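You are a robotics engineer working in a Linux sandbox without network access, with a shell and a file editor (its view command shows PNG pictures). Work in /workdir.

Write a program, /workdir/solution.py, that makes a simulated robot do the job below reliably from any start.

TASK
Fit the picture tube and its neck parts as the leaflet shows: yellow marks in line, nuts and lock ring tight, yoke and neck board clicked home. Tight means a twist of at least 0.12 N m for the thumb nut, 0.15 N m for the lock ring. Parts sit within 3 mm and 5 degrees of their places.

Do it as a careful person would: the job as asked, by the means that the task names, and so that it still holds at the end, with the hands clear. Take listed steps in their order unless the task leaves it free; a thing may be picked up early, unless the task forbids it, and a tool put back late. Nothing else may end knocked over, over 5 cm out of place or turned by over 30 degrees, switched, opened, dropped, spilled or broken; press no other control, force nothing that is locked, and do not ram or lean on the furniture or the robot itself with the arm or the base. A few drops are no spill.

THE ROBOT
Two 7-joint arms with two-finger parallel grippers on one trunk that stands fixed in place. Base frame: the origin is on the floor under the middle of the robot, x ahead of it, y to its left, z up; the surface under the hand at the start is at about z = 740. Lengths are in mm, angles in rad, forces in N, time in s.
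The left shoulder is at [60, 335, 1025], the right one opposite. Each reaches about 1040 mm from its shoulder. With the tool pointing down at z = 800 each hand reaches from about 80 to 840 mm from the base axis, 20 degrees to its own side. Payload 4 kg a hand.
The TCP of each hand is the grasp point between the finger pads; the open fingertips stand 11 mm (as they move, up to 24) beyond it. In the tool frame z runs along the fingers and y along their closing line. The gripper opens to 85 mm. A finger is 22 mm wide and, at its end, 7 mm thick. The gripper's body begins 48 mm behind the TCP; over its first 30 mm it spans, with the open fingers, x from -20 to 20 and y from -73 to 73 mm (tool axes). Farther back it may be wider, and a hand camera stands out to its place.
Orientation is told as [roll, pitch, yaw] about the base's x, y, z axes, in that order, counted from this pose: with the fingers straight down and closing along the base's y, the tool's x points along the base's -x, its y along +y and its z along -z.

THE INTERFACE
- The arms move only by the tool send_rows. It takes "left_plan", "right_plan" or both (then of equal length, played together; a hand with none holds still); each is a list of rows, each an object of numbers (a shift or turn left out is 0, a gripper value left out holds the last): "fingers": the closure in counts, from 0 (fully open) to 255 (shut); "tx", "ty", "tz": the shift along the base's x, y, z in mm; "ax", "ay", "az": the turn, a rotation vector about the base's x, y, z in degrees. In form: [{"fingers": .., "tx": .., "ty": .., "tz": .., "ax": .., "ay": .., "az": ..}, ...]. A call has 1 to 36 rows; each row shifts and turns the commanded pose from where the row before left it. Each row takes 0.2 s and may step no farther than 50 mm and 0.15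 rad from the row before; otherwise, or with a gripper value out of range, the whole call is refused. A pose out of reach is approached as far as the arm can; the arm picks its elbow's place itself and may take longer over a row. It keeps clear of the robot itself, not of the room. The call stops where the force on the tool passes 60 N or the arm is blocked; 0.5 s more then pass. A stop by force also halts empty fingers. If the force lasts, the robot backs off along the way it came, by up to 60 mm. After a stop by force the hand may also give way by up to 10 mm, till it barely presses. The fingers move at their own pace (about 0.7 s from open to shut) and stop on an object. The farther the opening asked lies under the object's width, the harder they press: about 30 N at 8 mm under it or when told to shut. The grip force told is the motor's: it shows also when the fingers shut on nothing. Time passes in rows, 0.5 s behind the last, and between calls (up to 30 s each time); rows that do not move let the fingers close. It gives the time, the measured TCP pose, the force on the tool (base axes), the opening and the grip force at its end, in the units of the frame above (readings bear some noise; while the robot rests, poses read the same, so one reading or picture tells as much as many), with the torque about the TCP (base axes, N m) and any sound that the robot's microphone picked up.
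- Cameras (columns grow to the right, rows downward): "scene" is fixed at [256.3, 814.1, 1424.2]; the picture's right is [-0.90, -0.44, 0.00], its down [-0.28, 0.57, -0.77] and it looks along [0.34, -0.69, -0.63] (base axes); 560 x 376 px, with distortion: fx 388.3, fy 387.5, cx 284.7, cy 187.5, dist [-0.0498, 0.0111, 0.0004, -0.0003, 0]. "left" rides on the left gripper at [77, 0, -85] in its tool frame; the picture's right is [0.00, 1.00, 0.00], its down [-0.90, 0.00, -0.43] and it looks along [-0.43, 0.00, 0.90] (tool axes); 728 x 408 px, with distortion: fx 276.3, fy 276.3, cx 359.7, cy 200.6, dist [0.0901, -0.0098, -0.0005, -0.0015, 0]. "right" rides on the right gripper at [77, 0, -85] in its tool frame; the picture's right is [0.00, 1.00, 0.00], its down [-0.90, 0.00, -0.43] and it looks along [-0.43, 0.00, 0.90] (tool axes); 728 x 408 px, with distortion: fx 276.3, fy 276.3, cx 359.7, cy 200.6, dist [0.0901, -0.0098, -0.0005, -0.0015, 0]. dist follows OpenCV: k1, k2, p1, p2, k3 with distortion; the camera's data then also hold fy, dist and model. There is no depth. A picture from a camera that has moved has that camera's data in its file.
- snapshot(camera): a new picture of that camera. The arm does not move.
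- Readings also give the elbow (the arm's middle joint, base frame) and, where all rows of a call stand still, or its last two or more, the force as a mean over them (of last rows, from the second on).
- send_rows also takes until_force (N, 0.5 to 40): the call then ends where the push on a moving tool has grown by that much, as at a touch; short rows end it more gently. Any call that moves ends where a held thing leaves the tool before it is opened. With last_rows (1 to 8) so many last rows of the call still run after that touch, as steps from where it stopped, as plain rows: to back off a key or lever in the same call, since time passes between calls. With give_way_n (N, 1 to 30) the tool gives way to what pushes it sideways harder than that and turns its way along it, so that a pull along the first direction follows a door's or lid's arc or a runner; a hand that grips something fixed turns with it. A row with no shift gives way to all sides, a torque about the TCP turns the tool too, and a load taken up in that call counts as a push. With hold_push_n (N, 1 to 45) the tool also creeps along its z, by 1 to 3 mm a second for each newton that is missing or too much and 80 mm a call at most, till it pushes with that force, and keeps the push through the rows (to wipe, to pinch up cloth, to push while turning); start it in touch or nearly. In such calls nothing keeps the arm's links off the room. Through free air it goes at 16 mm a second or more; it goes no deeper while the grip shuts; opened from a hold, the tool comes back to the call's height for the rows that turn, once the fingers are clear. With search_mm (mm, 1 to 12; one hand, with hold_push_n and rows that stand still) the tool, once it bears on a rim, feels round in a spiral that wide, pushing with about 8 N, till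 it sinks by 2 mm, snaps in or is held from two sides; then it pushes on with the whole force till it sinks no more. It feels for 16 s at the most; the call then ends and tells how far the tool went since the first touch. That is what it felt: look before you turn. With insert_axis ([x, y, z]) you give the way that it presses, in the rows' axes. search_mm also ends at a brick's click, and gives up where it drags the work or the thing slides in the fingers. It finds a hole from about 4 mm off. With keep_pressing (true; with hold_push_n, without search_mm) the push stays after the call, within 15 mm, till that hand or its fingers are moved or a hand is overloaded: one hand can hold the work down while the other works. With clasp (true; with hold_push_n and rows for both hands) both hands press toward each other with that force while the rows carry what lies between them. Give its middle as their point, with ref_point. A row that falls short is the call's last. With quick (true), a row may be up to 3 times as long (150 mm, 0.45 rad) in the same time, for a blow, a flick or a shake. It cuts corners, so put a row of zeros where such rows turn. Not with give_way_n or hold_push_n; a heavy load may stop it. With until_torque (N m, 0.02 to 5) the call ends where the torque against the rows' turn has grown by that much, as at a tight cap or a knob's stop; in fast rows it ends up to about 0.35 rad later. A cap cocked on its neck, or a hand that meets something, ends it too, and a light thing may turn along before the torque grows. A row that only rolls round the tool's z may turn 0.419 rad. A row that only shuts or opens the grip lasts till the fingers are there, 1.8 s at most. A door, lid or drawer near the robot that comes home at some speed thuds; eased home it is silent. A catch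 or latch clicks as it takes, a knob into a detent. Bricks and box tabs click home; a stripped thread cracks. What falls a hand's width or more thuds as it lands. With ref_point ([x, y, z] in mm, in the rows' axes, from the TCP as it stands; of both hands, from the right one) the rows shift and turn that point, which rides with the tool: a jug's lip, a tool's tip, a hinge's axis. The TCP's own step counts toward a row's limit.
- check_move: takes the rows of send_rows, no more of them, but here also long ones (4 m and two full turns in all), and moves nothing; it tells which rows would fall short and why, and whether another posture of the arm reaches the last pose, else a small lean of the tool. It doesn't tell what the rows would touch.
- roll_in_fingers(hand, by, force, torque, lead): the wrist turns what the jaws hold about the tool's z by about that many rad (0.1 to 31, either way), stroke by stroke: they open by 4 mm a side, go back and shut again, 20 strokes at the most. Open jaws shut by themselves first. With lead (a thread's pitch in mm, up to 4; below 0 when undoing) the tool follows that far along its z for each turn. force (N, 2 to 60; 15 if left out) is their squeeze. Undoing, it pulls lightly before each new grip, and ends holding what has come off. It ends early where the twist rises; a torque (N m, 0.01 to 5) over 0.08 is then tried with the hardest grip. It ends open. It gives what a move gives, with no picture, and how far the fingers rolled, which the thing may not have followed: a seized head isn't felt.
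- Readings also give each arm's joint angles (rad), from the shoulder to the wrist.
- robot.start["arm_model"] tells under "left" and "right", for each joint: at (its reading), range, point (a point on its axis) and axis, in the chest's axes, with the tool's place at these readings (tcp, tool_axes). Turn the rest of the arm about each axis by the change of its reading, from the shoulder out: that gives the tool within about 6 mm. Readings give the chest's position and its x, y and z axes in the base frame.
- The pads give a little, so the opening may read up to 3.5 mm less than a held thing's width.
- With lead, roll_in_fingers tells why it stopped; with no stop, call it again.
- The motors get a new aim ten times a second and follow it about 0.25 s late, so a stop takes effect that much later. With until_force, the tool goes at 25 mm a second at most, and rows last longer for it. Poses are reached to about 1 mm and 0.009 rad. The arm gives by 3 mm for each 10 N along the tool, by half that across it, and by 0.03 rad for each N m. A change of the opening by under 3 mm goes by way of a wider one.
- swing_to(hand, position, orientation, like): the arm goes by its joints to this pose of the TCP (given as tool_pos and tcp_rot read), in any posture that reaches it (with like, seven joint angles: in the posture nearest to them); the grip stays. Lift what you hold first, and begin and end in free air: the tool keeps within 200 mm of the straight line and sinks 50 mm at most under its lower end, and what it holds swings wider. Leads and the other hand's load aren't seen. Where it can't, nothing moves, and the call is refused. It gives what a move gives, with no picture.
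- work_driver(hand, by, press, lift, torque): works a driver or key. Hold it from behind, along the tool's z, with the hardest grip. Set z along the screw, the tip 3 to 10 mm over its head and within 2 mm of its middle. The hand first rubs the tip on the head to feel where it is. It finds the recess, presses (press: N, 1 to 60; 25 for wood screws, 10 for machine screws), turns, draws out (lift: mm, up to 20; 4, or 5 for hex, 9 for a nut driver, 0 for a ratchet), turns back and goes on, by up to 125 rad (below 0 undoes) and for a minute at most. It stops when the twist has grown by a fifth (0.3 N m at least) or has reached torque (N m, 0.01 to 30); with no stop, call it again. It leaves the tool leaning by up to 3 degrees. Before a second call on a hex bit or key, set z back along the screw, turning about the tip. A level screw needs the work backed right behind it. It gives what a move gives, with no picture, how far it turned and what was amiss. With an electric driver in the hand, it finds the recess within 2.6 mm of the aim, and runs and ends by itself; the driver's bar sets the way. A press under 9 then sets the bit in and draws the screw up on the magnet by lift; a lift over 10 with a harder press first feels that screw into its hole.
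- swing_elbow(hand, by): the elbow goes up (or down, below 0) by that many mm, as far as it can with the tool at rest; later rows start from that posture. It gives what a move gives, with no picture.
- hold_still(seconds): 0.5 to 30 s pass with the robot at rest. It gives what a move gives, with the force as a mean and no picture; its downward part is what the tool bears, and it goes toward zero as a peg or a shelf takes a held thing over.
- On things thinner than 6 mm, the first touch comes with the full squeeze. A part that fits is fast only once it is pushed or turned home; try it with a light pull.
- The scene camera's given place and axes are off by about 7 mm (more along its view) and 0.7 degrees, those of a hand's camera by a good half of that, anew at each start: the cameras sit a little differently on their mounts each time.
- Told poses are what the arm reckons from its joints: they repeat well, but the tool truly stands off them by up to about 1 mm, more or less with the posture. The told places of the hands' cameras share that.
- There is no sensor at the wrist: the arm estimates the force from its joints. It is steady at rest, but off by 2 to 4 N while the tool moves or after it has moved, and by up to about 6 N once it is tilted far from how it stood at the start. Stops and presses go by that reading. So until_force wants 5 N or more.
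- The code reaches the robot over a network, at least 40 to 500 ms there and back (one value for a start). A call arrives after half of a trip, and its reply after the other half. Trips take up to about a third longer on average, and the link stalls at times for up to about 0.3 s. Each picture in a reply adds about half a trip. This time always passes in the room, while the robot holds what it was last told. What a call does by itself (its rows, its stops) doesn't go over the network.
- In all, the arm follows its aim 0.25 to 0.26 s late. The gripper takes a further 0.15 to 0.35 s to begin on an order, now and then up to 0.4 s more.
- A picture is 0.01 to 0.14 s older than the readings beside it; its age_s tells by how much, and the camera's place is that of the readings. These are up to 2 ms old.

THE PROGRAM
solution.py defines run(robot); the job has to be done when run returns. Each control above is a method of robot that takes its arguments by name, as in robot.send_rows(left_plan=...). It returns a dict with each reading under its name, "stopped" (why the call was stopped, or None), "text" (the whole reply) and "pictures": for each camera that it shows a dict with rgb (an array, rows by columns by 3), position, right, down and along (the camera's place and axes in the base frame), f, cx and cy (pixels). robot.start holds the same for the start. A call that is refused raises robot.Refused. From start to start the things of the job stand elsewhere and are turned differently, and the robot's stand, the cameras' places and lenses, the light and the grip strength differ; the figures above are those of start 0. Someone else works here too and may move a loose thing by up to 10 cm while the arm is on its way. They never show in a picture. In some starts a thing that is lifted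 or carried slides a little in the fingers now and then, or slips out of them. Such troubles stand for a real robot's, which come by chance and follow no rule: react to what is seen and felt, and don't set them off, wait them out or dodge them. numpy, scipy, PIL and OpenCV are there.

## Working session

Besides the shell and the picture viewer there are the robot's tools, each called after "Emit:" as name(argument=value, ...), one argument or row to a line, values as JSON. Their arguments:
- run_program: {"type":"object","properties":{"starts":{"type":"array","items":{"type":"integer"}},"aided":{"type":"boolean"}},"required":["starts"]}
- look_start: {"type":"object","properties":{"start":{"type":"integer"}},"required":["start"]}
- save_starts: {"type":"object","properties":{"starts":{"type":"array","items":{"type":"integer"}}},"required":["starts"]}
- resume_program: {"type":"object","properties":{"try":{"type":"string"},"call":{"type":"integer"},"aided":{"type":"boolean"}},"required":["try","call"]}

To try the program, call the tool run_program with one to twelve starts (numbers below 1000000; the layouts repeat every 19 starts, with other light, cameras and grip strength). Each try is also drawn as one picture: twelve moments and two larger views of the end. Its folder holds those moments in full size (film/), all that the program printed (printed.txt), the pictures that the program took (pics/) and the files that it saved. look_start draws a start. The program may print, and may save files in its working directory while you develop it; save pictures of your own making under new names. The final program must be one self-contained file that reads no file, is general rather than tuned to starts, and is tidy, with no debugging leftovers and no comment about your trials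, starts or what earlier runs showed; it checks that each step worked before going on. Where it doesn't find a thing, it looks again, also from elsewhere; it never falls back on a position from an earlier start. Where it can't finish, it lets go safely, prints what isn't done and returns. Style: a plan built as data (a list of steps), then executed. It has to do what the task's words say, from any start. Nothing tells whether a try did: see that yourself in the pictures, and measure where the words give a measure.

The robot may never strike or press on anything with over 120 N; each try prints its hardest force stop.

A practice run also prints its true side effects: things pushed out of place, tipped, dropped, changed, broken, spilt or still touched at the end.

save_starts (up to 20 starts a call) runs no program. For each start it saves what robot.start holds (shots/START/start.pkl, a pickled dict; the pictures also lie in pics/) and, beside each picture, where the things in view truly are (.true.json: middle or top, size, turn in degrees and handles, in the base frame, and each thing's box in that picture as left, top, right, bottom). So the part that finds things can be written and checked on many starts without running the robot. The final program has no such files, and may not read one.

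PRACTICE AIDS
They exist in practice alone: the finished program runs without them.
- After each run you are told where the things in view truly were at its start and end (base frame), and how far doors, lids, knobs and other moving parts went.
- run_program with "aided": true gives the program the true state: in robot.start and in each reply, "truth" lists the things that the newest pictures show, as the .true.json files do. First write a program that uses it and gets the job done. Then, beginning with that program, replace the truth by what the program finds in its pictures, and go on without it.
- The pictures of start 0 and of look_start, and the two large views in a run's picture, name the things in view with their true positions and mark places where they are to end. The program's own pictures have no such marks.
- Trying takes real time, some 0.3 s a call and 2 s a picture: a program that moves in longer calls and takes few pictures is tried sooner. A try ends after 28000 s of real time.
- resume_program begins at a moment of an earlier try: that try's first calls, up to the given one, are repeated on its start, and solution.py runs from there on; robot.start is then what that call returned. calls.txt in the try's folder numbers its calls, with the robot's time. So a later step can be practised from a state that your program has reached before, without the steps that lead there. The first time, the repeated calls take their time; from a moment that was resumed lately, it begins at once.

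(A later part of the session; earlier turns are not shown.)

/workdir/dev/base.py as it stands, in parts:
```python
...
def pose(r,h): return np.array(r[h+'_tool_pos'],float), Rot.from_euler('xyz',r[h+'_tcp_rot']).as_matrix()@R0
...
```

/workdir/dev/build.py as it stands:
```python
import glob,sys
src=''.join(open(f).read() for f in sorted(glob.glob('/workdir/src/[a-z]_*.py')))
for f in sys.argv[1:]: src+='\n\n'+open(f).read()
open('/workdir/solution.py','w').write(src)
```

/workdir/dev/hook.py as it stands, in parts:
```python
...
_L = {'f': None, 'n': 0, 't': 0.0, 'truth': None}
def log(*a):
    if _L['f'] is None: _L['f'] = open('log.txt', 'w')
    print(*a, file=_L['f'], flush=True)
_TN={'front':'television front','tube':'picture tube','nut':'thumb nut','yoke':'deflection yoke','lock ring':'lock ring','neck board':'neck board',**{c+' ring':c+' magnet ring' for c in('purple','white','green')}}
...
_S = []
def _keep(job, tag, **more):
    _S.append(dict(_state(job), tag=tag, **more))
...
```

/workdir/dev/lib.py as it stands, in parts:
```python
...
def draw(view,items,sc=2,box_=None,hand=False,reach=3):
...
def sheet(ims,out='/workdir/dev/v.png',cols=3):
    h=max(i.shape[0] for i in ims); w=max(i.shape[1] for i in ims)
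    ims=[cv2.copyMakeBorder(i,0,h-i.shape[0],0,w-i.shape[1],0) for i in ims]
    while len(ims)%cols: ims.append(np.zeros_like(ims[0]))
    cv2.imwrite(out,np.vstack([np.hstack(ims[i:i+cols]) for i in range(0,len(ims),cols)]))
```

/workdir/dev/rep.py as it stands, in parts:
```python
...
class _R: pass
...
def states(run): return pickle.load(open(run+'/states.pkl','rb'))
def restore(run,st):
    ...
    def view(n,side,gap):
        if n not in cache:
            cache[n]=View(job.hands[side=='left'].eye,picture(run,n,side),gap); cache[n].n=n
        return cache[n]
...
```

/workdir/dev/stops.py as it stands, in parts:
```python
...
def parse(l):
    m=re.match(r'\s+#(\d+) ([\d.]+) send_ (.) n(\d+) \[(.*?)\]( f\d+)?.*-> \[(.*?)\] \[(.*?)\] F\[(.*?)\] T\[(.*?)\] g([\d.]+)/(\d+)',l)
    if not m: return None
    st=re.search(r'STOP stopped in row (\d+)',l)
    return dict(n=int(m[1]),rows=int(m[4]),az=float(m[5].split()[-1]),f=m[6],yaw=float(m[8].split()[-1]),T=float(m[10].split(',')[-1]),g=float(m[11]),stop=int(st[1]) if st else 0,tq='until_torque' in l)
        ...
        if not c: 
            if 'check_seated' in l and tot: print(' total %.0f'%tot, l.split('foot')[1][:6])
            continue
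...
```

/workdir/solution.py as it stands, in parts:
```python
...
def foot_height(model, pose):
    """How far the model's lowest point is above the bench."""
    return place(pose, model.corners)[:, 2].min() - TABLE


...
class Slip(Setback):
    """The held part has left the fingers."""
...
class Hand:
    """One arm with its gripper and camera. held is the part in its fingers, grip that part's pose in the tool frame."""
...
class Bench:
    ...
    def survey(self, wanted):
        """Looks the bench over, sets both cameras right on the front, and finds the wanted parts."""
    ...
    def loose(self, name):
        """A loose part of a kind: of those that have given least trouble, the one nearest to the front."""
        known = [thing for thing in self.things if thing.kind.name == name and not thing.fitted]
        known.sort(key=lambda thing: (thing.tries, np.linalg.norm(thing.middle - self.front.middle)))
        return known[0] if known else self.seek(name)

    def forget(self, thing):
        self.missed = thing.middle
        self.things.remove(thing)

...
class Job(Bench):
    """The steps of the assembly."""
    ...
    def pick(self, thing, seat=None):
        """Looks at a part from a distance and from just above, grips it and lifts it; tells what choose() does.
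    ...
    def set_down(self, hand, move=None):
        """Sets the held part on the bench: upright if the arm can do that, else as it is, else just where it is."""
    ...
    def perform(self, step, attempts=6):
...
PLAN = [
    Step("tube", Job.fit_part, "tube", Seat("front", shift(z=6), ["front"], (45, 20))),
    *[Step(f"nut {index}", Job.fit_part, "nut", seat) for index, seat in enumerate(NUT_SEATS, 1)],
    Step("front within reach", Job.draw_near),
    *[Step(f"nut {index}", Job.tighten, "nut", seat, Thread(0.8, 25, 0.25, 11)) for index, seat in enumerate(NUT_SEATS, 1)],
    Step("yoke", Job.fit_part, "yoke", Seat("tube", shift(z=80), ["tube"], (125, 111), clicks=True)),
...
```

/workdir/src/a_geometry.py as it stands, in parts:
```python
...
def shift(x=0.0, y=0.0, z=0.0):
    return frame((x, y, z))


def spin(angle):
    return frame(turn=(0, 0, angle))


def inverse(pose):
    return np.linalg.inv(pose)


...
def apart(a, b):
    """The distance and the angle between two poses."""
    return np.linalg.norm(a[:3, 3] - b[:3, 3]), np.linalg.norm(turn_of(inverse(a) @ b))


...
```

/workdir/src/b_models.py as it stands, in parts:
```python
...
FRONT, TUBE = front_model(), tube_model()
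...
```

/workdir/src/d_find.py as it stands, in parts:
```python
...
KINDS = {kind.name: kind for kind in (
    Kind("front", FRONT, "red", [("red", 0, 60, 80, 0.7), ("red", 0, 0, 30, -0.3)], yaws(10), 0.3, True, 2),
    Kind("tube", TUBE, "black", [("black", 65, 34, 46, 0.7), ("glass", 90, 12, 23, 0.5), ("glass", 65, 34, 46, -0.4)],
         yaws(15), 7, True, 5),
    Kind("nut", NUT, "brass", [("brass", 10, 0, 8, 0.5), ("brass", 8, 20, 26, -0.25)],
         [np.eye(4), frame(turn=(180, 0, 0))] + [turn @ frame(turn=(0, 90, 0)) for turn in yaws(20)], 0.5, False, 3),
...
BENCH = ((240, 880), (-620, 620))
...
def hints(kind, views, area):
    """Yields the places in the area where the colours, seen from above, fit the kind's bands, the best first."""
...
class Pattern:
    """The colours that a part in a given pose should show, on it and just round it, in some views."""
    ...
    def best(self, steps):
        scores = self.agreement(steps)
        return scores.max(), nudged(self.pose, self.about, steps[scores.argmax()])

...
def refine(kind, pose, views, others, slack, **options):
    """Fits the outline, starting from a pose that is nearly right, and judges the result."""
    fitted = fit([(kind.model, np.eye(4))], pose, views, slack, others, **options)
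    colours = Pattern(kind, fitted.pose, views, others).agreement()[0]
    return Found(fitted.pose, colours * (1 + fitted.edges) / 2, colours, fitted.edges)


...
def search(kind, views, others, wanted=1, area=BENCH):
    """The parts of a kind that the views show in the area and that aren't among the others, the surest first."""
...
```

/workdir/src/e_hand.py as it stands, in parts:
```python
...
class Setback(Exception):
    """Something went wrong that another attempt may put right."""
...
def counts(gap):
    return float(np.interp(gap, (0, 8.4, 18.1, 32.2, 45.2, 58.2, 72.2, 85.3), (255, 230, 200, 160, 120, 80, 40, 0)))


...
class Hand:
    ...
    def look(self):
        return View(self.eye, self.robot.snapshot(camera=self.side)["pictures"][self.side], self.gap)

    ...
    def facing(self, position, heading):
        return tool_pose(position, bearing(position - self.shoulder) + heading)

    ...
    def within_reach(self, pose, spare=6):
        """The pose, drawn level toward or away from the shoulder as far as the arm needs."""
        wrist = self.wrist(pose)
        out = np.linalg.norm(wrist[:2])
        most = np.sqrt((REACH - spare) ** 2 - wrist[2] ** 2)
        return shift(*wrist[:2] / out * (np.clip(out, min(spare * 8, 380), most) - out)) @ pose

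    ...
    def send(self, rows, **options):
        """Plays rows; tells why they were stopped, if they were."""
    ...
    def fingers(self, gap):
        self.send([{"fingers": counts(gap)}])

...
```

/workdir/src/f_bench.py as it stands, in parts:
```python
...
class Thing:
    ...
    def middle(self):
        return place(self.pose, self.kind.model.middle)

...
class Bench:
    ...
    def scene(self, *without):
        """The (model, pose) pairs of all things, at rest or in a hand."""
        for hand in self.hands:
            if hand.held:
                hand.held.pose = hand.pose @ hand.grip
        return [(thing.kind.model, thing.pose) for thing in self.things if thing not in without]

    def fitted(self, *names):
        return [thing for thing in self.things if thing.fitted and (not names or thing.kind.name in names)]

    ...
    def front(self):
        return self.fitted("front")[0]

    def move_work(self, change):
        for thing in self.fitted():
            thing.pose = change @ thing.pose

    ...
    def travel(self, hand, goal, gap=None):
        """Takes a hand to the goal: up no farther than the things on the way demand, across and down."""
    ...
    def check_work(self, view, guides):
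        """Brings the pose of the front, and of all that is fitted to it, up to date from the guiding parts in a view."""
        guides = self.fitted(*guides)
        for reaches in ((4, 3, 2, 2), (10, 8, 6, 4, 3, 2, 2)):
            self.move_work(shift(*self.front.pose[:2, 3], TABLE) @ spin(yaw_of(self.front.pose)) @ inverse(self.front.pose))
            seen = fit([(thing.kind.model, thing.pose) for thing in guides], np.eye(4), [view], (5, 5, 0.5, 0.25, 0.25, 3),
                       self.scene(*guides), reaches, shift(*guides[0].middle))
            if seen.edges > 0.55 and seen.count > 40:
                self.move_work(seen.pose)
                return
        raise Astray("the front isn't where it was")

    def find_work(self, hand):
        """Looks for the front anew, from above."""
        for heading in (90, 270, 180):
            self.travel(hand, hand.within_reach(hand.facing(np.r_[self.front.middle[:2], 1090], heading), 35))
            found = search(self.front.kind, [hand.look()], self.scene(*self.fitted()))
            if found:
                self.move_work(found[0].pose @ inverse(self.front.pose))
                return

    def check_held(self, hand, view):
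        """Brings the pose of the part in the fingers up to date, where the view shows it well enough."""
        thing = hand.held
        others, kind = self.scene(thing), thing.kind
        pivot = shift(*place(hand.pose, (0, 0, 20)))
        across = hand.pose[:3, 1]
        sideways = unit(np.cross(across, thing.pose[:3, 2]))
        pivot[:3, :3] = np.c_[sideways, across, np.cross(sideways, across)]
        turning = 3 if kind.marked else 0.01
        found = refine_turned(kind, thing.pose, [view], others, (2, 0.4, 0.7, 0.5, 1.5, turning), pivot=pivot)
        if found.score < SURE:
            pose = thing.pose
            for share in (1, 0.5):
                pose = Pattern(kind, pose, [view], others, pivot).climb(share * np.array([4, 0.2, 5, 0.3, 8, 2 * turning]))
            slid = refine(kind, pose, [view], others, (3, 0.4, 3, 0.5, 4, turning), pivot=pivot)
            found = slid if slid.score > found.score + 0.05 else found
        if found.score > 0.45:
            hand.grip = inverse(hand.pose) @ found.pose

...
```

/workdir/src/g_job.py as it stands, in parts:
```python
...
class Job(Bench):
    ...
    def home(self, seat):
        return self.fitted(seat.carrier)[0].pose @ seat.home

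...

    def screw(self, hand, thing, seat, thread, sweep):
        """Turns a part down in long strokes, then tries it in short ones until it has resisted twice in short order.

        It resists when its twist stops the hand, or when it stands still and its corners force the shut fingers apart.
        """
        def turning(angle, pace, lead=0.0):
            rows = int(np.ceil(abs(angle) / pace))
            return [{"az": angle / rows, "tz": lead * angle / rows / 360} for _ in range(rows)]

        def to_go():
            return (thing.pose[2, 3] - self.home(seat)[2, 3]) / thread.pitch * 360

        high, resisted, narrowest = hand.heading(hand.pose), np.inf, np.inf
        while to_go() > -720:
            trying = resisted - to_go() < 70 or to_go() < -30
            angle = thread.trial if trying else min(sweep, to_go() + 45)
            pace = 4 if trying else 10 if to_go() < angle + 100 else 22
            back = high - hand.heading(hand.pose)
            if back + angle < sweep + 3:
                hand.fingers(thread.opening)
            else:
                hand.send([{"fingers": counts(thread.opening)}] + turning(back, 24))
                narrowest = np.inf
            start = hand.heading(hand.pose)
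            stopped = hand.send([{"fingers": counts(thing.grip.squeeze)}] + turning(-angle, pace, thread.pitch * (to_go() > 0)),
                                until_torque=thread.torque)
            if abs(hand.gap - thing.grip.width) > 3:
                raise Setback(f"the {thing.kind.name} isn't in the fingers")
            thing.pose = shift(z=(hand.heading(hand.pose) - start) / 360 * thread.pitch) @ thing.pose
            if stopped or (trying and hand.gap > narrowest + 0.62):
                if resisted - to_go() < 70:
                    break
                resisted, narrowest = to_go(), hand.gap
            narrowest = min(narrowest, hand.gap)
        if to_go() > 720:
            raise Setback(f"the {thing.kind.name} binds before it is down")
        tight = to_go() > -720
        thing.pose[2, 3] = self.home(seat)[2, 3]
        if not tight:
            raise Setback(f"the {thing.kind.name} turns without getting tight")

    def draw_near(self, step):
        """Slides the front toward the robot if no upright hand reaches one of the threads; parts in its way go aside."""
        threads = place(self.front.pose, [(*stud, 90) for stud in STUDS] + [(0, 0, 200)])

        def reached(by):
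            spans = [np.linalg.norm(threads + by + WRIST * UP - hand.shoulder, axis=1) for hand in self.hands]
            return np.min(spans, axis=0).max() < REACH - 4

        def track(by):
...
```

```bash
cd /workdir; sed -i "s/if 'check_seated' in l and tot:/if 'check_seated' in l and 'foot' in l and tot:/" dev/stops.py; python3 dev/stops.py runs/021_start{32,35,41}/log.txt runs/020_start*/log.txt runs/019_start44/log.txt; grep -B12 -A8 'SETBACK the front' runs/021_start32/log.txt | cut -c1-230 | sed 's/{[^}]*}//; s/send_ //; s/q\[[^]]*\]//'
```

```text
== runs/021_start32/log.txt
STEP nut 1 tighten : [@2240 279/280 T -0.04>-0.10>-] [@2268 7/11 T -0.05>-0.09>-0.03]  total 2268  768.0
[@2299 31/45 T 0.08>-0.26>-0.03] [@2304 5/11 T -0.03>-0.18>-0.07]  total 2304  768.0
STEP nut 2 tighten : [@2192 42/145 T -0.06>-0.04>0.05] [@2195 2/11 T 0.05>0.01>0.10]  total 2195  768.0
STEP nut 3 tighten : [@2204 101/193 T -0.10>-0.07>0.06] [@2213 9/11 T 0.06>-0.07>-0.02]  total 2213  768.0
STEP nut 4 tighten : [@2226 18/87 T 0.03>-0.14>0.03] [@2228 2/11 T 0.03>-0.08>0.04]  total 2228  768.0
STEP lock ring tighten : [@1093 192/224 T 0.18>-0.34>-0.02] [@1094 1/8 T -0.02>-0.28>-0.02]  total 1094  886.0
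== runs/021_start35/log.txt
STEP nut 1 tighten :  total 2404  768.0
STEP nut 2 tighten : [@2382 7/11 T -0.05>0.10>0.04]  total 2382  768.0
STEP nut 3 tighten :  total 2350  768.0
STEP nut 4 tighten :  total 2337  768.0
STEP lock ring tighten : [@1082 181/223 T -0.12>-0.19>-0.09] [@1084 2/8 T -0.09>-0.38>-0.04]  total 1084  886.0
== runs/021_start41/log.txt
STEP nut 1 tighten : [@2302 6/11 T -0.03>0.09>-0.02] [@2303 1/11 T -0.02>0.03>-0.01]  total 2303  768.0
STEP nut 2 tighten : [@2270 152/178 T -0.05>0.01>0.04] [@2272 3/11 T 0.04>0.11>0.01]  total 2272  768.0
STEP nut 3 tighten : [@2307 10/11 T 0.08>0.07>0.13] [@2308 2/11 T 0.13>-0.05>-0.02]  total 2308  768.0
STEP nut 4 tighten : [@2143 159/220 T 0.17>0.00>0.10] [@2146 3/11 T 0.10>0.10>0.07]  total 2146  768.0
STEP lock ring tighten : [@1092 191/224 T -0.10>-0.31>-0.12] [@1096 4/8 T -0.12>-0.39>-0.06]  total 1096  886.0
== runs/020_start39/log.txt
STEP nut 1 tighten : [@2161 178/180 T -0.08>0.12>-] [@2165 4/11 T 0.02>0.04>0.07]  total 2165  768.0
STEP nut 2 tighten : [@2230 129/193 T -0.11>-0.04>-0.05] [@2233 3/11 T -0.05>-0.11>-0.14]  total 2233  768.0
STEP nut 3 tighten : [@2191 150/253 T -0.12>-0.14>-0.04] [@2195 4/11 T -0.04>0.00>0.02]  total 2195  768.0
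STEP nut 4 tighten : [@2275 179/190 T 0.10>0.01>0.12] [@2295 9/11 T -0.01>0.06>0.01]  total 2295  768.0
STEP lock ring tighten : [@1087 187/224 T 0.00>-0.29>-0.04] [@1089 2/8 T -0.04>-0.38>-0.04]  total 1089  886.0
== runs/020_start63/log.txt
STEP nut 1 tighten : [@1076 215/215 T -0.07>0.33>-] [@2181 166/215 T 0.15>0.10>-0.03] [@2190 8/11 T -0.03>0.03>0.13]  total 2190  768.0
STEP nut 2 tighten : [@2217 115/192 T 0.02>0.02>0.02] [@2218 1/11 T 0.02>0.04>-0.02]  total 2218  768.0
STEP nut 3 tighten : [@2253 259/285 T 0.00>-0.08>0.01] [@2257 4/11 T 0.01>-0.03>0.03]  total 2257  768.0
STEP nut 4 tighten : [@2205 41/132 T -0.06>-0.04>0.05] [@2206 1/11 T 0.05>-0.06>-0.06]  total 2206  768.0
STEP lock ring tighten : [@1087 186/224 T 0.01>-0.23>0.00] [@1092 5/8 T 0.00>-0.19>-0.02]  total 1092  886.0
== runs/019_start44/log.txt
STEP nut 1 tighten : [@2138 197/215 T -0.08>-0.15>-0.07]  total 2148  768.0
STEP nut 2 tighten :  total 2349  768.0
STEP nut 3 tighten :  total 2380  768.0
STEP nut 4 tighten : [@2336 5/11 T -0.01>0.05>-0.02] [@2337 1/11 T -0.02>0.04>0.03]  total 2337  768.0
   #142 297.3 l n13 [  0.    0.    0.    0.    0.  279.9] f180  -> [663.1  53.8 805.7] [  0.3  -0.1 -74.5] F[ 0.8  1.  -1.1] T[0.01, 0.12, -0.04] g24.8/0   
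   #143 302.9 l n14 [   0.     0.    -0.6    0.     0.  -280. ] f255  -> [663.3  54.6 805.1] [0.1 0.  5.2] F[ 0.2  2.8 -0.8] T[-0.13, 0.05, -0.12] g14.7/45   
   #144 308.4 l n13 [  0.    0.    0.    0.    0.  279.9] f180  -> [662.7  53.3 805.6] [  0.2   0.1 -74.7] F[ 0.9  1.1 -2.2] T[-0.09, 0.12, -0.04] g24.8/0   
   #145 315.8 l n29 [   0.     0.    -0.6    0.     0.  -280. ] f255  -> [663.3  54.4 804.7] [0.3 0.  6.7] F[-0.9  1.2 -0.5] T[0.13, 0.04, -0.1] g14.7/45  STOP stopped in r
   #146 321.6 l n13 [  0.    0.    0.    0.    0.  278.3] f180  -> [663.9  54.1 805.7] [  0.5  -0.1 -74.4] F[0.5 1.  0.9] T[-0.07, -0.03, -0.02] g24.8/0   
   #147 323.6 l n4 [  0.   0.  -0.   0.   0. -11.] f255  -> [663.4  54.9 805.3] [  0.3   0.  -85.4] F[-0.1  2.1  0. ] T[-0.2, 0.12, 0.05] g14.7/45   
   #148 324.8 l n1 [0 0 0 0 0 0] f180  -> [663.4  55.  805.3] [  0.3   0.  -85.4] F[ 0.5  1.8 -0.9] T[-0.14, 0.19, -0.11] g24.8/0   
   #149 326.5 l n4 [  0.   0.   0.   0.   0. -11.] f255  -> [663.4  55.  805.3] [  0.3   0.  -96. ] F[0.1 0.8 0. ] T[0.02, -0.02, 0.18] g14.7/45   
   #150 327.9 l n1 [0 0 0 0 0 0] f180  -> [663.4  55.  805.3] [  0.3   0.  -96.6] F[-0.1  1.2 -0.2] T[0.04, -0.06, -0.05] g24.8/0   
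   #151 330.0 l n4 [  0.   0.   0.   0.   0. -11.] f255  -> [663.5  55.1 805.3] [   0.3   -0.1 -103.5] F[ 0.2  0.4 -0.8] T[0.09, -0.04, -0.09] g14.7/45  STOP stopped in row
   #152 331.2 l n1 [0 0 0 0 0 0] f154  -> [663.5  55.1 805.4] [   0.3    0.  -103.5] F[ 0.2  0.6 -0.4] T[0.07, 0.03, -0.03] g34.0/0   
   #153 332.2 l n2 [ 0.  0. 25.  0.  0.  0.]  -> [664.   55.7 830.2] [   0.4    0.  -103.4] F[ 1.5  0.9 -1.5] T[0.07, 0.21, 0.07] g34.0/0   
   check_work SETBACK the front isn't where it was @154  (np.float64(0.9736842105263158), 38)
   check_seated SETBACK the front isn't where it was @154  (np.float64(0.9736842105263158), 38)
   find_work
   #155 339.5 l n32 [ -72.2   56.3  259.8    0.7    0.2 -189.3]  -> [ 590.7  110.4 1090.1] [-0.3 -0.1 67.3] F[ 0.9  0.4 -0.7] T[0.21, 0.11, 0.02] g34.0/0   
   #157 347.3 l n24 [  1.1   1.6  -0.1  -0.4   0.4 179.9]  -> [ 590.8  112.7 1089.9] [   0.4    0.1 -112.5] F[ 1.5 -0.9 -0.9] T[0.12, 0.17, -0.1] g34.0/0   
   #159 353.0 l n13 [  1.   -0.7   0.1   0.4   0.3 -90.2]  -> [ 592.7  111.7 1090.1] [ -0.2  -0.1 157.3] F[ 0.9 -0.4  1. ] T[0.23, -0.03, 0.06] g34.0/0   
   #161 362.3 l n25 [  70.4  -57.8 -266.8   -0.2   -0.3  127.8] f154  -> [663.   53.6 823.6] [  0.    0.  -75.1] F[1.7 1.8 0.2] T[-0.14, 0.19, 0.01] g34.0/0   
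   check_work @162 front [598.7 109.  758.7] y-90.0 t0.2 | err [-1.3 -1.  -1.3] dy0 truetilt 0 foot 740.0 change [-0.2 -0.1 -0.9] [ 0.  -0.2  0. ] e1.00 n124 cpu0.1
   check_seated @162 nut [662.8  53.8 776.2] y-15.0 t0.2 | err [-0.2 -1.2 -0.8] dy0 truetilt 0 foot 768.0 0.96(c0.98 e0.97) off [0.3 0.5] turned 0.0 cpu0.2
   #163 363.4 l n1 [-0.4  0.2 -1.  -0.   0.  -0. ]  -> [662.5  53.6 822.5] [  0.1   0.  -75.1] F[ 1.4  0.9 -0.3] T[-0.03, 0.14, 0.0] g34.0/0   
```

```bash
cd /workdir; for s in 41 32; do grep -B4 -A16 'SETBACK the .* slipped' runs/021_start$s/log.txt | cut -c1-210 | sed 's/{[^}]*}//; s/send_ //; s/q\[[^]]*\]//; s/F\[.*T\[[^]]*\]//' | grep -v '^--' | head -22; echo; done; grep -n 'seek' runs/021*/log.txt
```

```text
   #301 809.0 r n1 [0 0 0 0 0 0] f160  -> [ 541.2 -210.2  778.6] [   0.1   -0.3 -145.8]  g40.3/29   
   #302 810.4 r n4 [ 0.  0. 25.  0. -0. -0.]  -> [ 542.  -210.5  803.3] [   0.1   -0.3 -145.8]  g40.3/28   
   put
   #303 812.2 r n15 [ 84.2 199.1 161.5   0.1  -0.1  32.1]  -> [ 542.9 -210.8  935.2] [   0.3    0.5 -145.8]  g31.3/0  STOP stopped in row 6 (r
   put SETBACK the purple ring slipped from the fingers @303  (np.float64(0.8490028490028491), 351)
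   choose right direct=True lean 0 heading 121>306 strain 0.00 0.41 cpu0.3
   #304 817.2 r n20 [  57.9  -93.8  -75.5    0.7    0.6 -130.9] f74  -> [ 598.9 -305.6  854.5] [-0.2 -0.5 83.3]  g60.1/0   
   #305 818.0 r n1 [ 1.8  0.8  5.2 -0.   0.   0. ]  -> [ 601.  -303.5  860.3] [-0.4 -0.5 83.4]  g60.1/0   
   #306 818.8 r n1 [-0.2 -1.1 -0.6 -0.5  0.5 -0.2]  -> [ 600.  -305.1  858.7] [ 0.2 -0.4 83.4]  g60.1/0   
   sight @307 purple ring [ 600.6 -304.5  758.6] y-100.2 t0.0 | err [ 1.6 -0.5  0.6] dy-0 truetilt 0 foot 756.0 moved [0.9 0.1] 0.92(c0.92 e1.00) 0.92(c0.92 e1.00) cpu0.4
   choose right direct=True lean 0 heading 121>306 strain 0.00 0.41 cpu0.2
   #308 821.9 r n8 [  1.3   5.  -66.1  -0.4  -0.3  41.4] f86  -> [ 602.  -300.8  793. ] [ -0.1   0.2 124.6]  g56.1/0   
   sight @309 purple ring [ 600.4 -304.8  758.1] y-99.8 t0.0 | err [ 1.4 -0.8  0.1] dy0 truetilt 0 foot 756.0 moved [0.6 0.4] 0.87(c0.96 e0.82) 0.86(c0.95 e0.81) cpu0.3
   grasp
   #310 823.1 r n1 [-0.8  0.4 -0.9  0.1  0.2  0.6]  -> [ 600.3 -299.9  792.1] [  0.3   0.  125.1]  g56.1/0   
   #311 824.0 r n1 [ 1.  -0.5  0.   0.  -0.  -0. ]  -> [ 601.6 -300.9  792. ] [  0.3   0.  125.1]  g56.1/0   
   #312 825.2 r n3 [ -0.3   0.5 -13.3   0.   -0.   -0. ]  -> [ 601.6 -300.1  778.9] [  0.3   0.  125.1]  g56.1/0   
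   #313 826.6 r n1 [0 0 0 0 0 0] f160  -> [ 601.7 -300.3  778.8] [  0.1   0.2 125.1]  g40.3/28   
   #314 828.0 r n4 [ 0.  0. 25.  0.  0. -0.]  -> [ 601.8 -300.1  803.9] [  0.    0.2 125.1]  g40.3/29   
   put
   #315 835.9 r n36 [ 24.2 288.5 161.2   0.3  -0.2 211.1]  -> [624.3 -12.8 965. ] [  0.3   0.1 -23.8]  g40.3/28   

   #363 843.7 l n3 [  0.5   0.3 -13.9  -0.    0.    0. ]  -> [ 490.3 -200.5  776.1] [ 0.  -0.2 47. ]  g56.8/0   
   #364 844.5 l n1 [-0.6  0.2  0.9 -0.   0.   0. ]  -> [ 488.9 -200.1  777.2] [-0.1 -0.2 47. ]  g56.8/0   
   #365 845.9 l n1 [0 0 0 0 0 0] f160  -> [ 489.6 -199.6  777.4] [-0.1 -0.2 47. ]  g40.5/36   
   #366 847.5 l n4 [ 0.  0. 25. -0.  0. -0.]  -> [ 489.9 -200.   798.8] [ 0.  -0.2 47. ]  g31.5/0  STOP stopped in row 4 (left hand): the held 
   grasp SETBACK the white ring slipped from the fingers @366  (np.float64(0.8777777777777778), 270)
   seek
   #367 853.4 l n22 [-19.9 700.  281.2  -0.2   0.1  44.8]  -> [ 470.   498.5 1080.5] [ 0.1  0.  91.7]  g31.5/0   
   #368 858.8 r n24 [  19.5  296.   -60.5    0.2    0.5 -161.5] f0  -> [ 489.7 -203.  1019.9] [  0.2  -0.2 106.7]  g84.9/0   
   choose left direct=True lean 0 heading 94>265 strain 0.00 0.00 cpu0.1
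   #370 864.9 r n24 [ -19.7 -297.    60.1    0.2   -0.5  161.5]  -> [ 470.8 -501.  1080.4] [ -0.3   0.2 -91.6]  g84.9/0   
   #371 870.6 l n21 [   3.  -690.  -228.5   -0.    -0.1   -3.6] f74  -> [ 472.5 -190.3  852.6] [-0.3 -0.1 88.5]  g60.7/0   
   sight @372 white ring [ 479.  -199.9  750.9] y-95.2 t15.5 | err [ 0.   1.1 -6.1] dy-0 truetilt 21 foot 746.0 moved [5.  8.3] 0.91(c0.96 e0.89) 0.92(c0.97 e0.90) cpu0.3
   choose left direct=True lean 8 heading 92>270 strain 0.00 0.00 cpu0.0
   #373 874.3 l n9 [  0.3   2.2 -55.8  -4.5 -12.2 -49.2] f86  -> [ 472.3 -187.8  795.4] [-12.   -1.6  38.9]  g56.8/0   
   sight @374 white ring [ 478.6 -201.8  756.6] y-94.5 t19.9 | err [-0.4 -0.8 -0.4] dy0 truetilt 21 foot 746.0 moved [5.9 4.7] 0.95(c0.99 e0.92) 0.92(c0.99 e0.86) cpu0.3
   grasp
   #375 875.6 l n1 [-1.4 -1.2  6.5 -2.9 -4.   0.6]  -> [ 471.1 -188.4  802.3] [-16.9  -2.8  39.5]  g56.8/0   
   #376 877.4 l n6 [  3.2  -4.7 -25.3   0.    0.    0. ]  -> [ 474.7 -193.7  776.9] [-16.8  -2.8  39.5]  g56.8/0   
   #377 878.5 l n1 [0 0 0 0 0 0] f160  -> [ 474.6 -193.6  777.2] [-16.8  -2.8  39.5]  g40.7/36   
   #378 879.9 l n4 [ 0.  0. 25.  0.  0.  0.]  -> [ 474.2 -193.4  802.1] [-16.9  -2.8  39.5]  g40.7/36   
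   put

runs/021_start32/log.txt:467:   seek
runs/021_start41/log.txt:12:   seek
runs/021_start41/log.txt:413:   seek
```

```bash
cd /workdir; cat > /tmp/t.py <<'E'
exec(open('/workdir/dev/rep.py').read())
run='/workdir/runs/021_start32'
st=[s for s in states(run) if s['tag']=='work' and s['n']==154][0]
job=restore(run,st); ims=[]
for n in (156,158,160):
    v=job.view(n,'left',34.0)
    print(n,[ (h[:2]) for h in itertools.islice(hints(KINDS['front'],[v],BENCH),4)], job.front.middle)
    f=search(job.front.kind,[v],job.scene(*job.fitted()))
    print([(x.score,x.colours,x.edges,apart(x.pose,job.front.pose)) for x in f])
    print(refine(job.front.kind,job.front.pose,[v],job.scene(job.front),(3,3,1,.1,.1,3))[1:],refine(job.front.kind,job.front.pose,[v],job.scene(*job.fitted()),(3,3,1,.1,.1,3))[1:])
    ims.append(draw(v,[(FRONT,job.front.pose)],sc=400))
sheet(ims)
E
python3 /tmp/t.py
```

```text
156 [array([612.5, -50. ]), array([460.,  15.]), array([597.5, 300. ]), array([605., 110.])] [598.91 109.02 758.88]
[]
(np.float64(0.6155867564773989), np.float64(0.7140281354450001), np.float64(0.7242647058823529)) (np.float64(0.3177626876527219), np.float64(0.4691672623578423), np.float64(0.3545816733067729))
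158 [array([582.5, 267.5]), array([715. , 212.5]), array([597.5, -82.5]), array([600. , 157.5])] [598.91 109.02 758.88]
[]
(np.float64(0.7175591625733807), np.float64(0.7509340073442357), np.float64(0.9111111111111111)) (np.float64(0.37352407582386143), np.float64(0.5020163579072697), np.float64(0.4880952380952381))
160 [array([717.5,  47.5]), array([667.5, -65. ]), array([597.5, 160. ]), array([730. , 152.5])] [598.91 109.02 758.88]
[]
(np.float64(0.6098814630099362), np.float64(0.6599919639786884), np.float64(0.8481481481481481)) (np.float64(0.3427967337494006), np.float64(0.47111636670372176), np.float64(0.45525291828793774))
```

```bash
cd /workdir; cat > /tmp/sub.py <<'E'
def sub(path, old, new):
    s=open(path).read(); assert s.count(old)==1,(path,old,s.count(old)); open(path,'w').write(s.replace(old,new))
def between(path, a, b, new):
    s=open(path).read(); i=s.index(a); j=s.index(b,i+1); open(path,'w').write(s[:i]+new+s[j:])
E
python3 - <<'E'
exec(open('/tmp/sub.py').read())
between('src/g_job.py','    def screw(','    def draw_near','''    def screw(self, hand, thing, seat, thread, sweep):
        """Turns a part down in long strokes, and tries it in short ones until it has resisted again and again.

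        It resists when it stands still and its corners force the shut fingers apart, or when its twist stops the hand.
        The arm's sense of twist is rough, so a stop counts less, and each free stroke takes one back.
        """
        def turning(angle, pace, lead=0.0):
            rows = int(np.ceil(abs(angle) / pace))
            return [{"az": angle / rows, "tz": lead * angle / rows / 360} for _ in range(rows)]

        def to_go():
            return (thing.pose[2, 3] - self.home(seat)[2, 3]) / thread.pitch * 360

        high, narrowest, stops, slips = hand.heading(hand.pose), np.inf, 0, 0
        while to_go() > -720 and stops + 1.5 * slips < (3 if to_go() < 130 else 5):
            trying = stops or slips or to_go() < -30
            angle = thread.trial if trying else min(sweep, to_go() + 45)
            pace = 4 if trying else 10 if to_go() < angle + 100 else 22
            back = high - hand.heading(hand.pose)
            if back + angle < sweep + 3:
                hand.fingers(thread.opening)
            else:
                hand.send([{"fingers": counts(thread.opening)}] + turning(back, 24))
                narrowest = np.inf
            start, lead = hand.heading(hand.pose), thread.pitch * (to_go() > 0)
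            stopped = hand.send([{"fingers": counts(thing.grip.squeeze)}] + turning(-angle, pace, lead),
                                until_torque=thread.torque)
            if abs(hand.gap - thing.grip.width) > 3:
                raise Setback(f"the {thing.kind.name} isn't in the fingers")
            thing.pose = shift(z=(hand.heading(hand.pose) - start) / 360 * thread.pitch) @ thing.pose
            stops = stops + 1 if stopped else max(stops - 1, 0)
            if trying and not stopped and hand.gap > narrowest + 0.62:
                slips, narrowest = slips + 1, hand.gap
            narrowest = min(narrowest, hand.gap)
        if to_go() > 720:
            raise Setback(f"the {thing.kind.name} binds before it is down")
        tight = to_go() > -720
        thing.pose[2, 3] = self.home(seat)[2, 3]
        if not tight:
            raise Setback(f"the {thing.kind.name} turns without getting tight")

''')
sub('src/f_bench.py','seen.edges > 0.55 and seen.count > 40','seen.edges > 0.55 and seen.edges * seen.count > 22')
between('src/f_bench.py','    def find_work(','    def check_held','''    def find_work(self, hand):
        """Looks from above for the front, which has been shifted with all that is fitted to it."""
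        front, views = self.front, []
        for heading in (90, 180, 270):
            self.travel(hand, hand.within_reach(hand.facing(np.r_[front.middle[:2], 1090], heading), 35))
            views.append(hand.look())
        for reach, turn in ((120, 24), (50, 16), (20, 8), (8, 3)):
            across = np.linspace(-reach, reach, 21)
            steps = np.array(list(itertools.product(across, across, [0], [0], [0], np.linspace(-turn, turn, 7))))
            self.move_work(Pattern(front.kind, front.pose, views, self.scene(front)).best(steps)[1] @ inverse(front.pose))
        self.move_work(refine(front.kind, front.pose, views, self.scene(front), (5, 5, 0.1, 0.01, 0.01, 3)).pose
                       @ inverse(front.pose))

''')
E
cat > /tmp/t.py <<'E'
exec(open('/workdir/dev/rep.py').read())
run='/workdir/runs/021_start32'
st=[s for s in states(run) if s['tag']=='work' and s['n']==154][0]
job=restore(run,st); true=job.front.pose.copy(); rng=np.random.default_rng(0)
job.travel=lambda *a,**k:None
for k in range(16):
    it=iter([job.view(n,'left',34.0) for n in (156,160,158)]); job.active.look=lambda:next(it)
    a=rng.uniform(0,6.28); d=rng.uniform(30,105); y=rng.uniform(-25,25)
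    job.move_work(shift(d*np.cos(a),d*np.sin(a))@true@spin(y)@inverse(job.front.pose))
    t=time.time(); job.find_work(job.active); print(round(d),round(y),np.array(apart(true,job.front.pose)),'%.1f'%(time.time()-t))
E
python3 /tmp/t.py
```

```text
50 -23 [0.41 0.1 ] 0.7
91 21 [0.41 0.11] 0.5
85 2 [0.44 0.11] 0.5
91 -25 [0.4  0.11] 0.5
33 11 [0.41 0.1 ] 0.5
95 2 [0.41 0.09] 0.5
62 -24 [0.43 0.12] 0.5
80 7 [0.41 0.09] 0.5
59 25 [0.41 0.12] 0.5
81 8 [0.43 0.1 ] 0.5
59 -18 [0.4  0.09] 0.5
69 -9 [0.4  0.09] 0.5
97 22 [0.41 0.11] 0.5
73 -9 [0.42 0.1 ] 0.5
55 -5 [0.41 0.09] 0.5
47 6 [0.41 0.1 ] 0.5
```

```bash
cd /workdir; cat > dev/drop.py <<'E'
# ---- development: let parts go on their way, and record how they land
import json
_rng = np.random.default_rng(int(time.time() * 1000) % 100000)
_send = Hand.send
_arm = {'on': False}
def _dropping(self, rows, **o):
    if _arm['on'] and self.held and len(rows) > 3 and 'until_force' not in o:
        k = int(_rng.integers(1, min(len(rows), 16))); _arm['on'] = False
        rows = [dict(r) for r in rows[:k + 4]]
        for r in rows[k:]: r['fingers'] = counts(self.held.grip.opening + 10)
        th, self.held = self.held, None
        _send(self, rows + [{}] * 3, **o); self.held = th
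        raise Slip('injected at row %d' % k)
    return _send(self, rows, **o)
Hand.send = _dropping
def _run(robot):
    job = Job(robot)
    job.survey([step.part for step in PLAN if step.action is Job.fit_part])
    job.perform(PLAN[0])
    recs = []
    order = [s for s in PLAN if s.action is Job.fit_part][1:]
    order = [order[i] for i in (4, 12, 11, 0, 1, 2, 5, 7, 9)]
    for step in order:
        try:
            th = job.loose(step.part)
            before = [t for t in _L['truth'] if t['name'] == _TN[step.part]] if isinstance(_L['truth'], list) else None
            move, direct = job.pick(th, step.seat); hand = move.hand
            _arm['on'] = True
            try: job.travel(hand, shift(z=step.seat.stops[0] if direct else 150) @ move.goal @ inverse(hand.grip))
            except Slip as e: log('DROP', step.part, e)
            _arm['on'] = False
            job.scene(); at = th.middle; foot = foot_height(th.kind.model, th.pose); job.forget(th); hand.held = None
            _keep(job, 'drop', part=step.part, at=at)
            ns = []
            for heading in (90, 270):
                job.travel(hand, hand.within_reach(hand.facing(np.r_[at[:2], 1000], heading), 45), gap=85)
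                v = hand.look(); T = _L['truth']; T = T['things'] if isinstance(T, dict) else T
                known = [t.middle for t in job.things if t.kind.name == step.part] + [r['centre'] for r in recs if r['name'] == _TN[step.part]]
                new = [t for t in T if t['name'] == _TN[step.part] and all(np.linalg.norm(np.array(t['centre']) - k) > 9 for k in known)]
                ns.append((v.n, hand.side, v.gap, new))
            got = [t for *_, new in ns for t in new]
            if got: recs.append(got[-1])
            _S[-1]['views'] = ns
            log('LANDED', step.part, 'from', at, 'foot %.0f' % foot, [(t['centre'], t['tilt'], t['foot_top_z'], 'd%.0f' % np.linalg.norm((t['centre'] - at)[:2])) for t in got[-1:]])
            print(step.part, 'h%.0f' % foot, [('tilt', t['tilt'], t['foot_top_z'], 'd%.0f' % np.linalg.norm((t['centre'] - at)[:2])) for t in got[-1:]])
        except Setback as e:
            log('SKIP', step.part, e)
            if job.active.held: job.set_down(job.active)
E
python3 dev/build.py dev/hook.py dev/drop.py; python3 -c "import ast;ast.parse(open('solution.py').read())"
```

```text
(no output)
```

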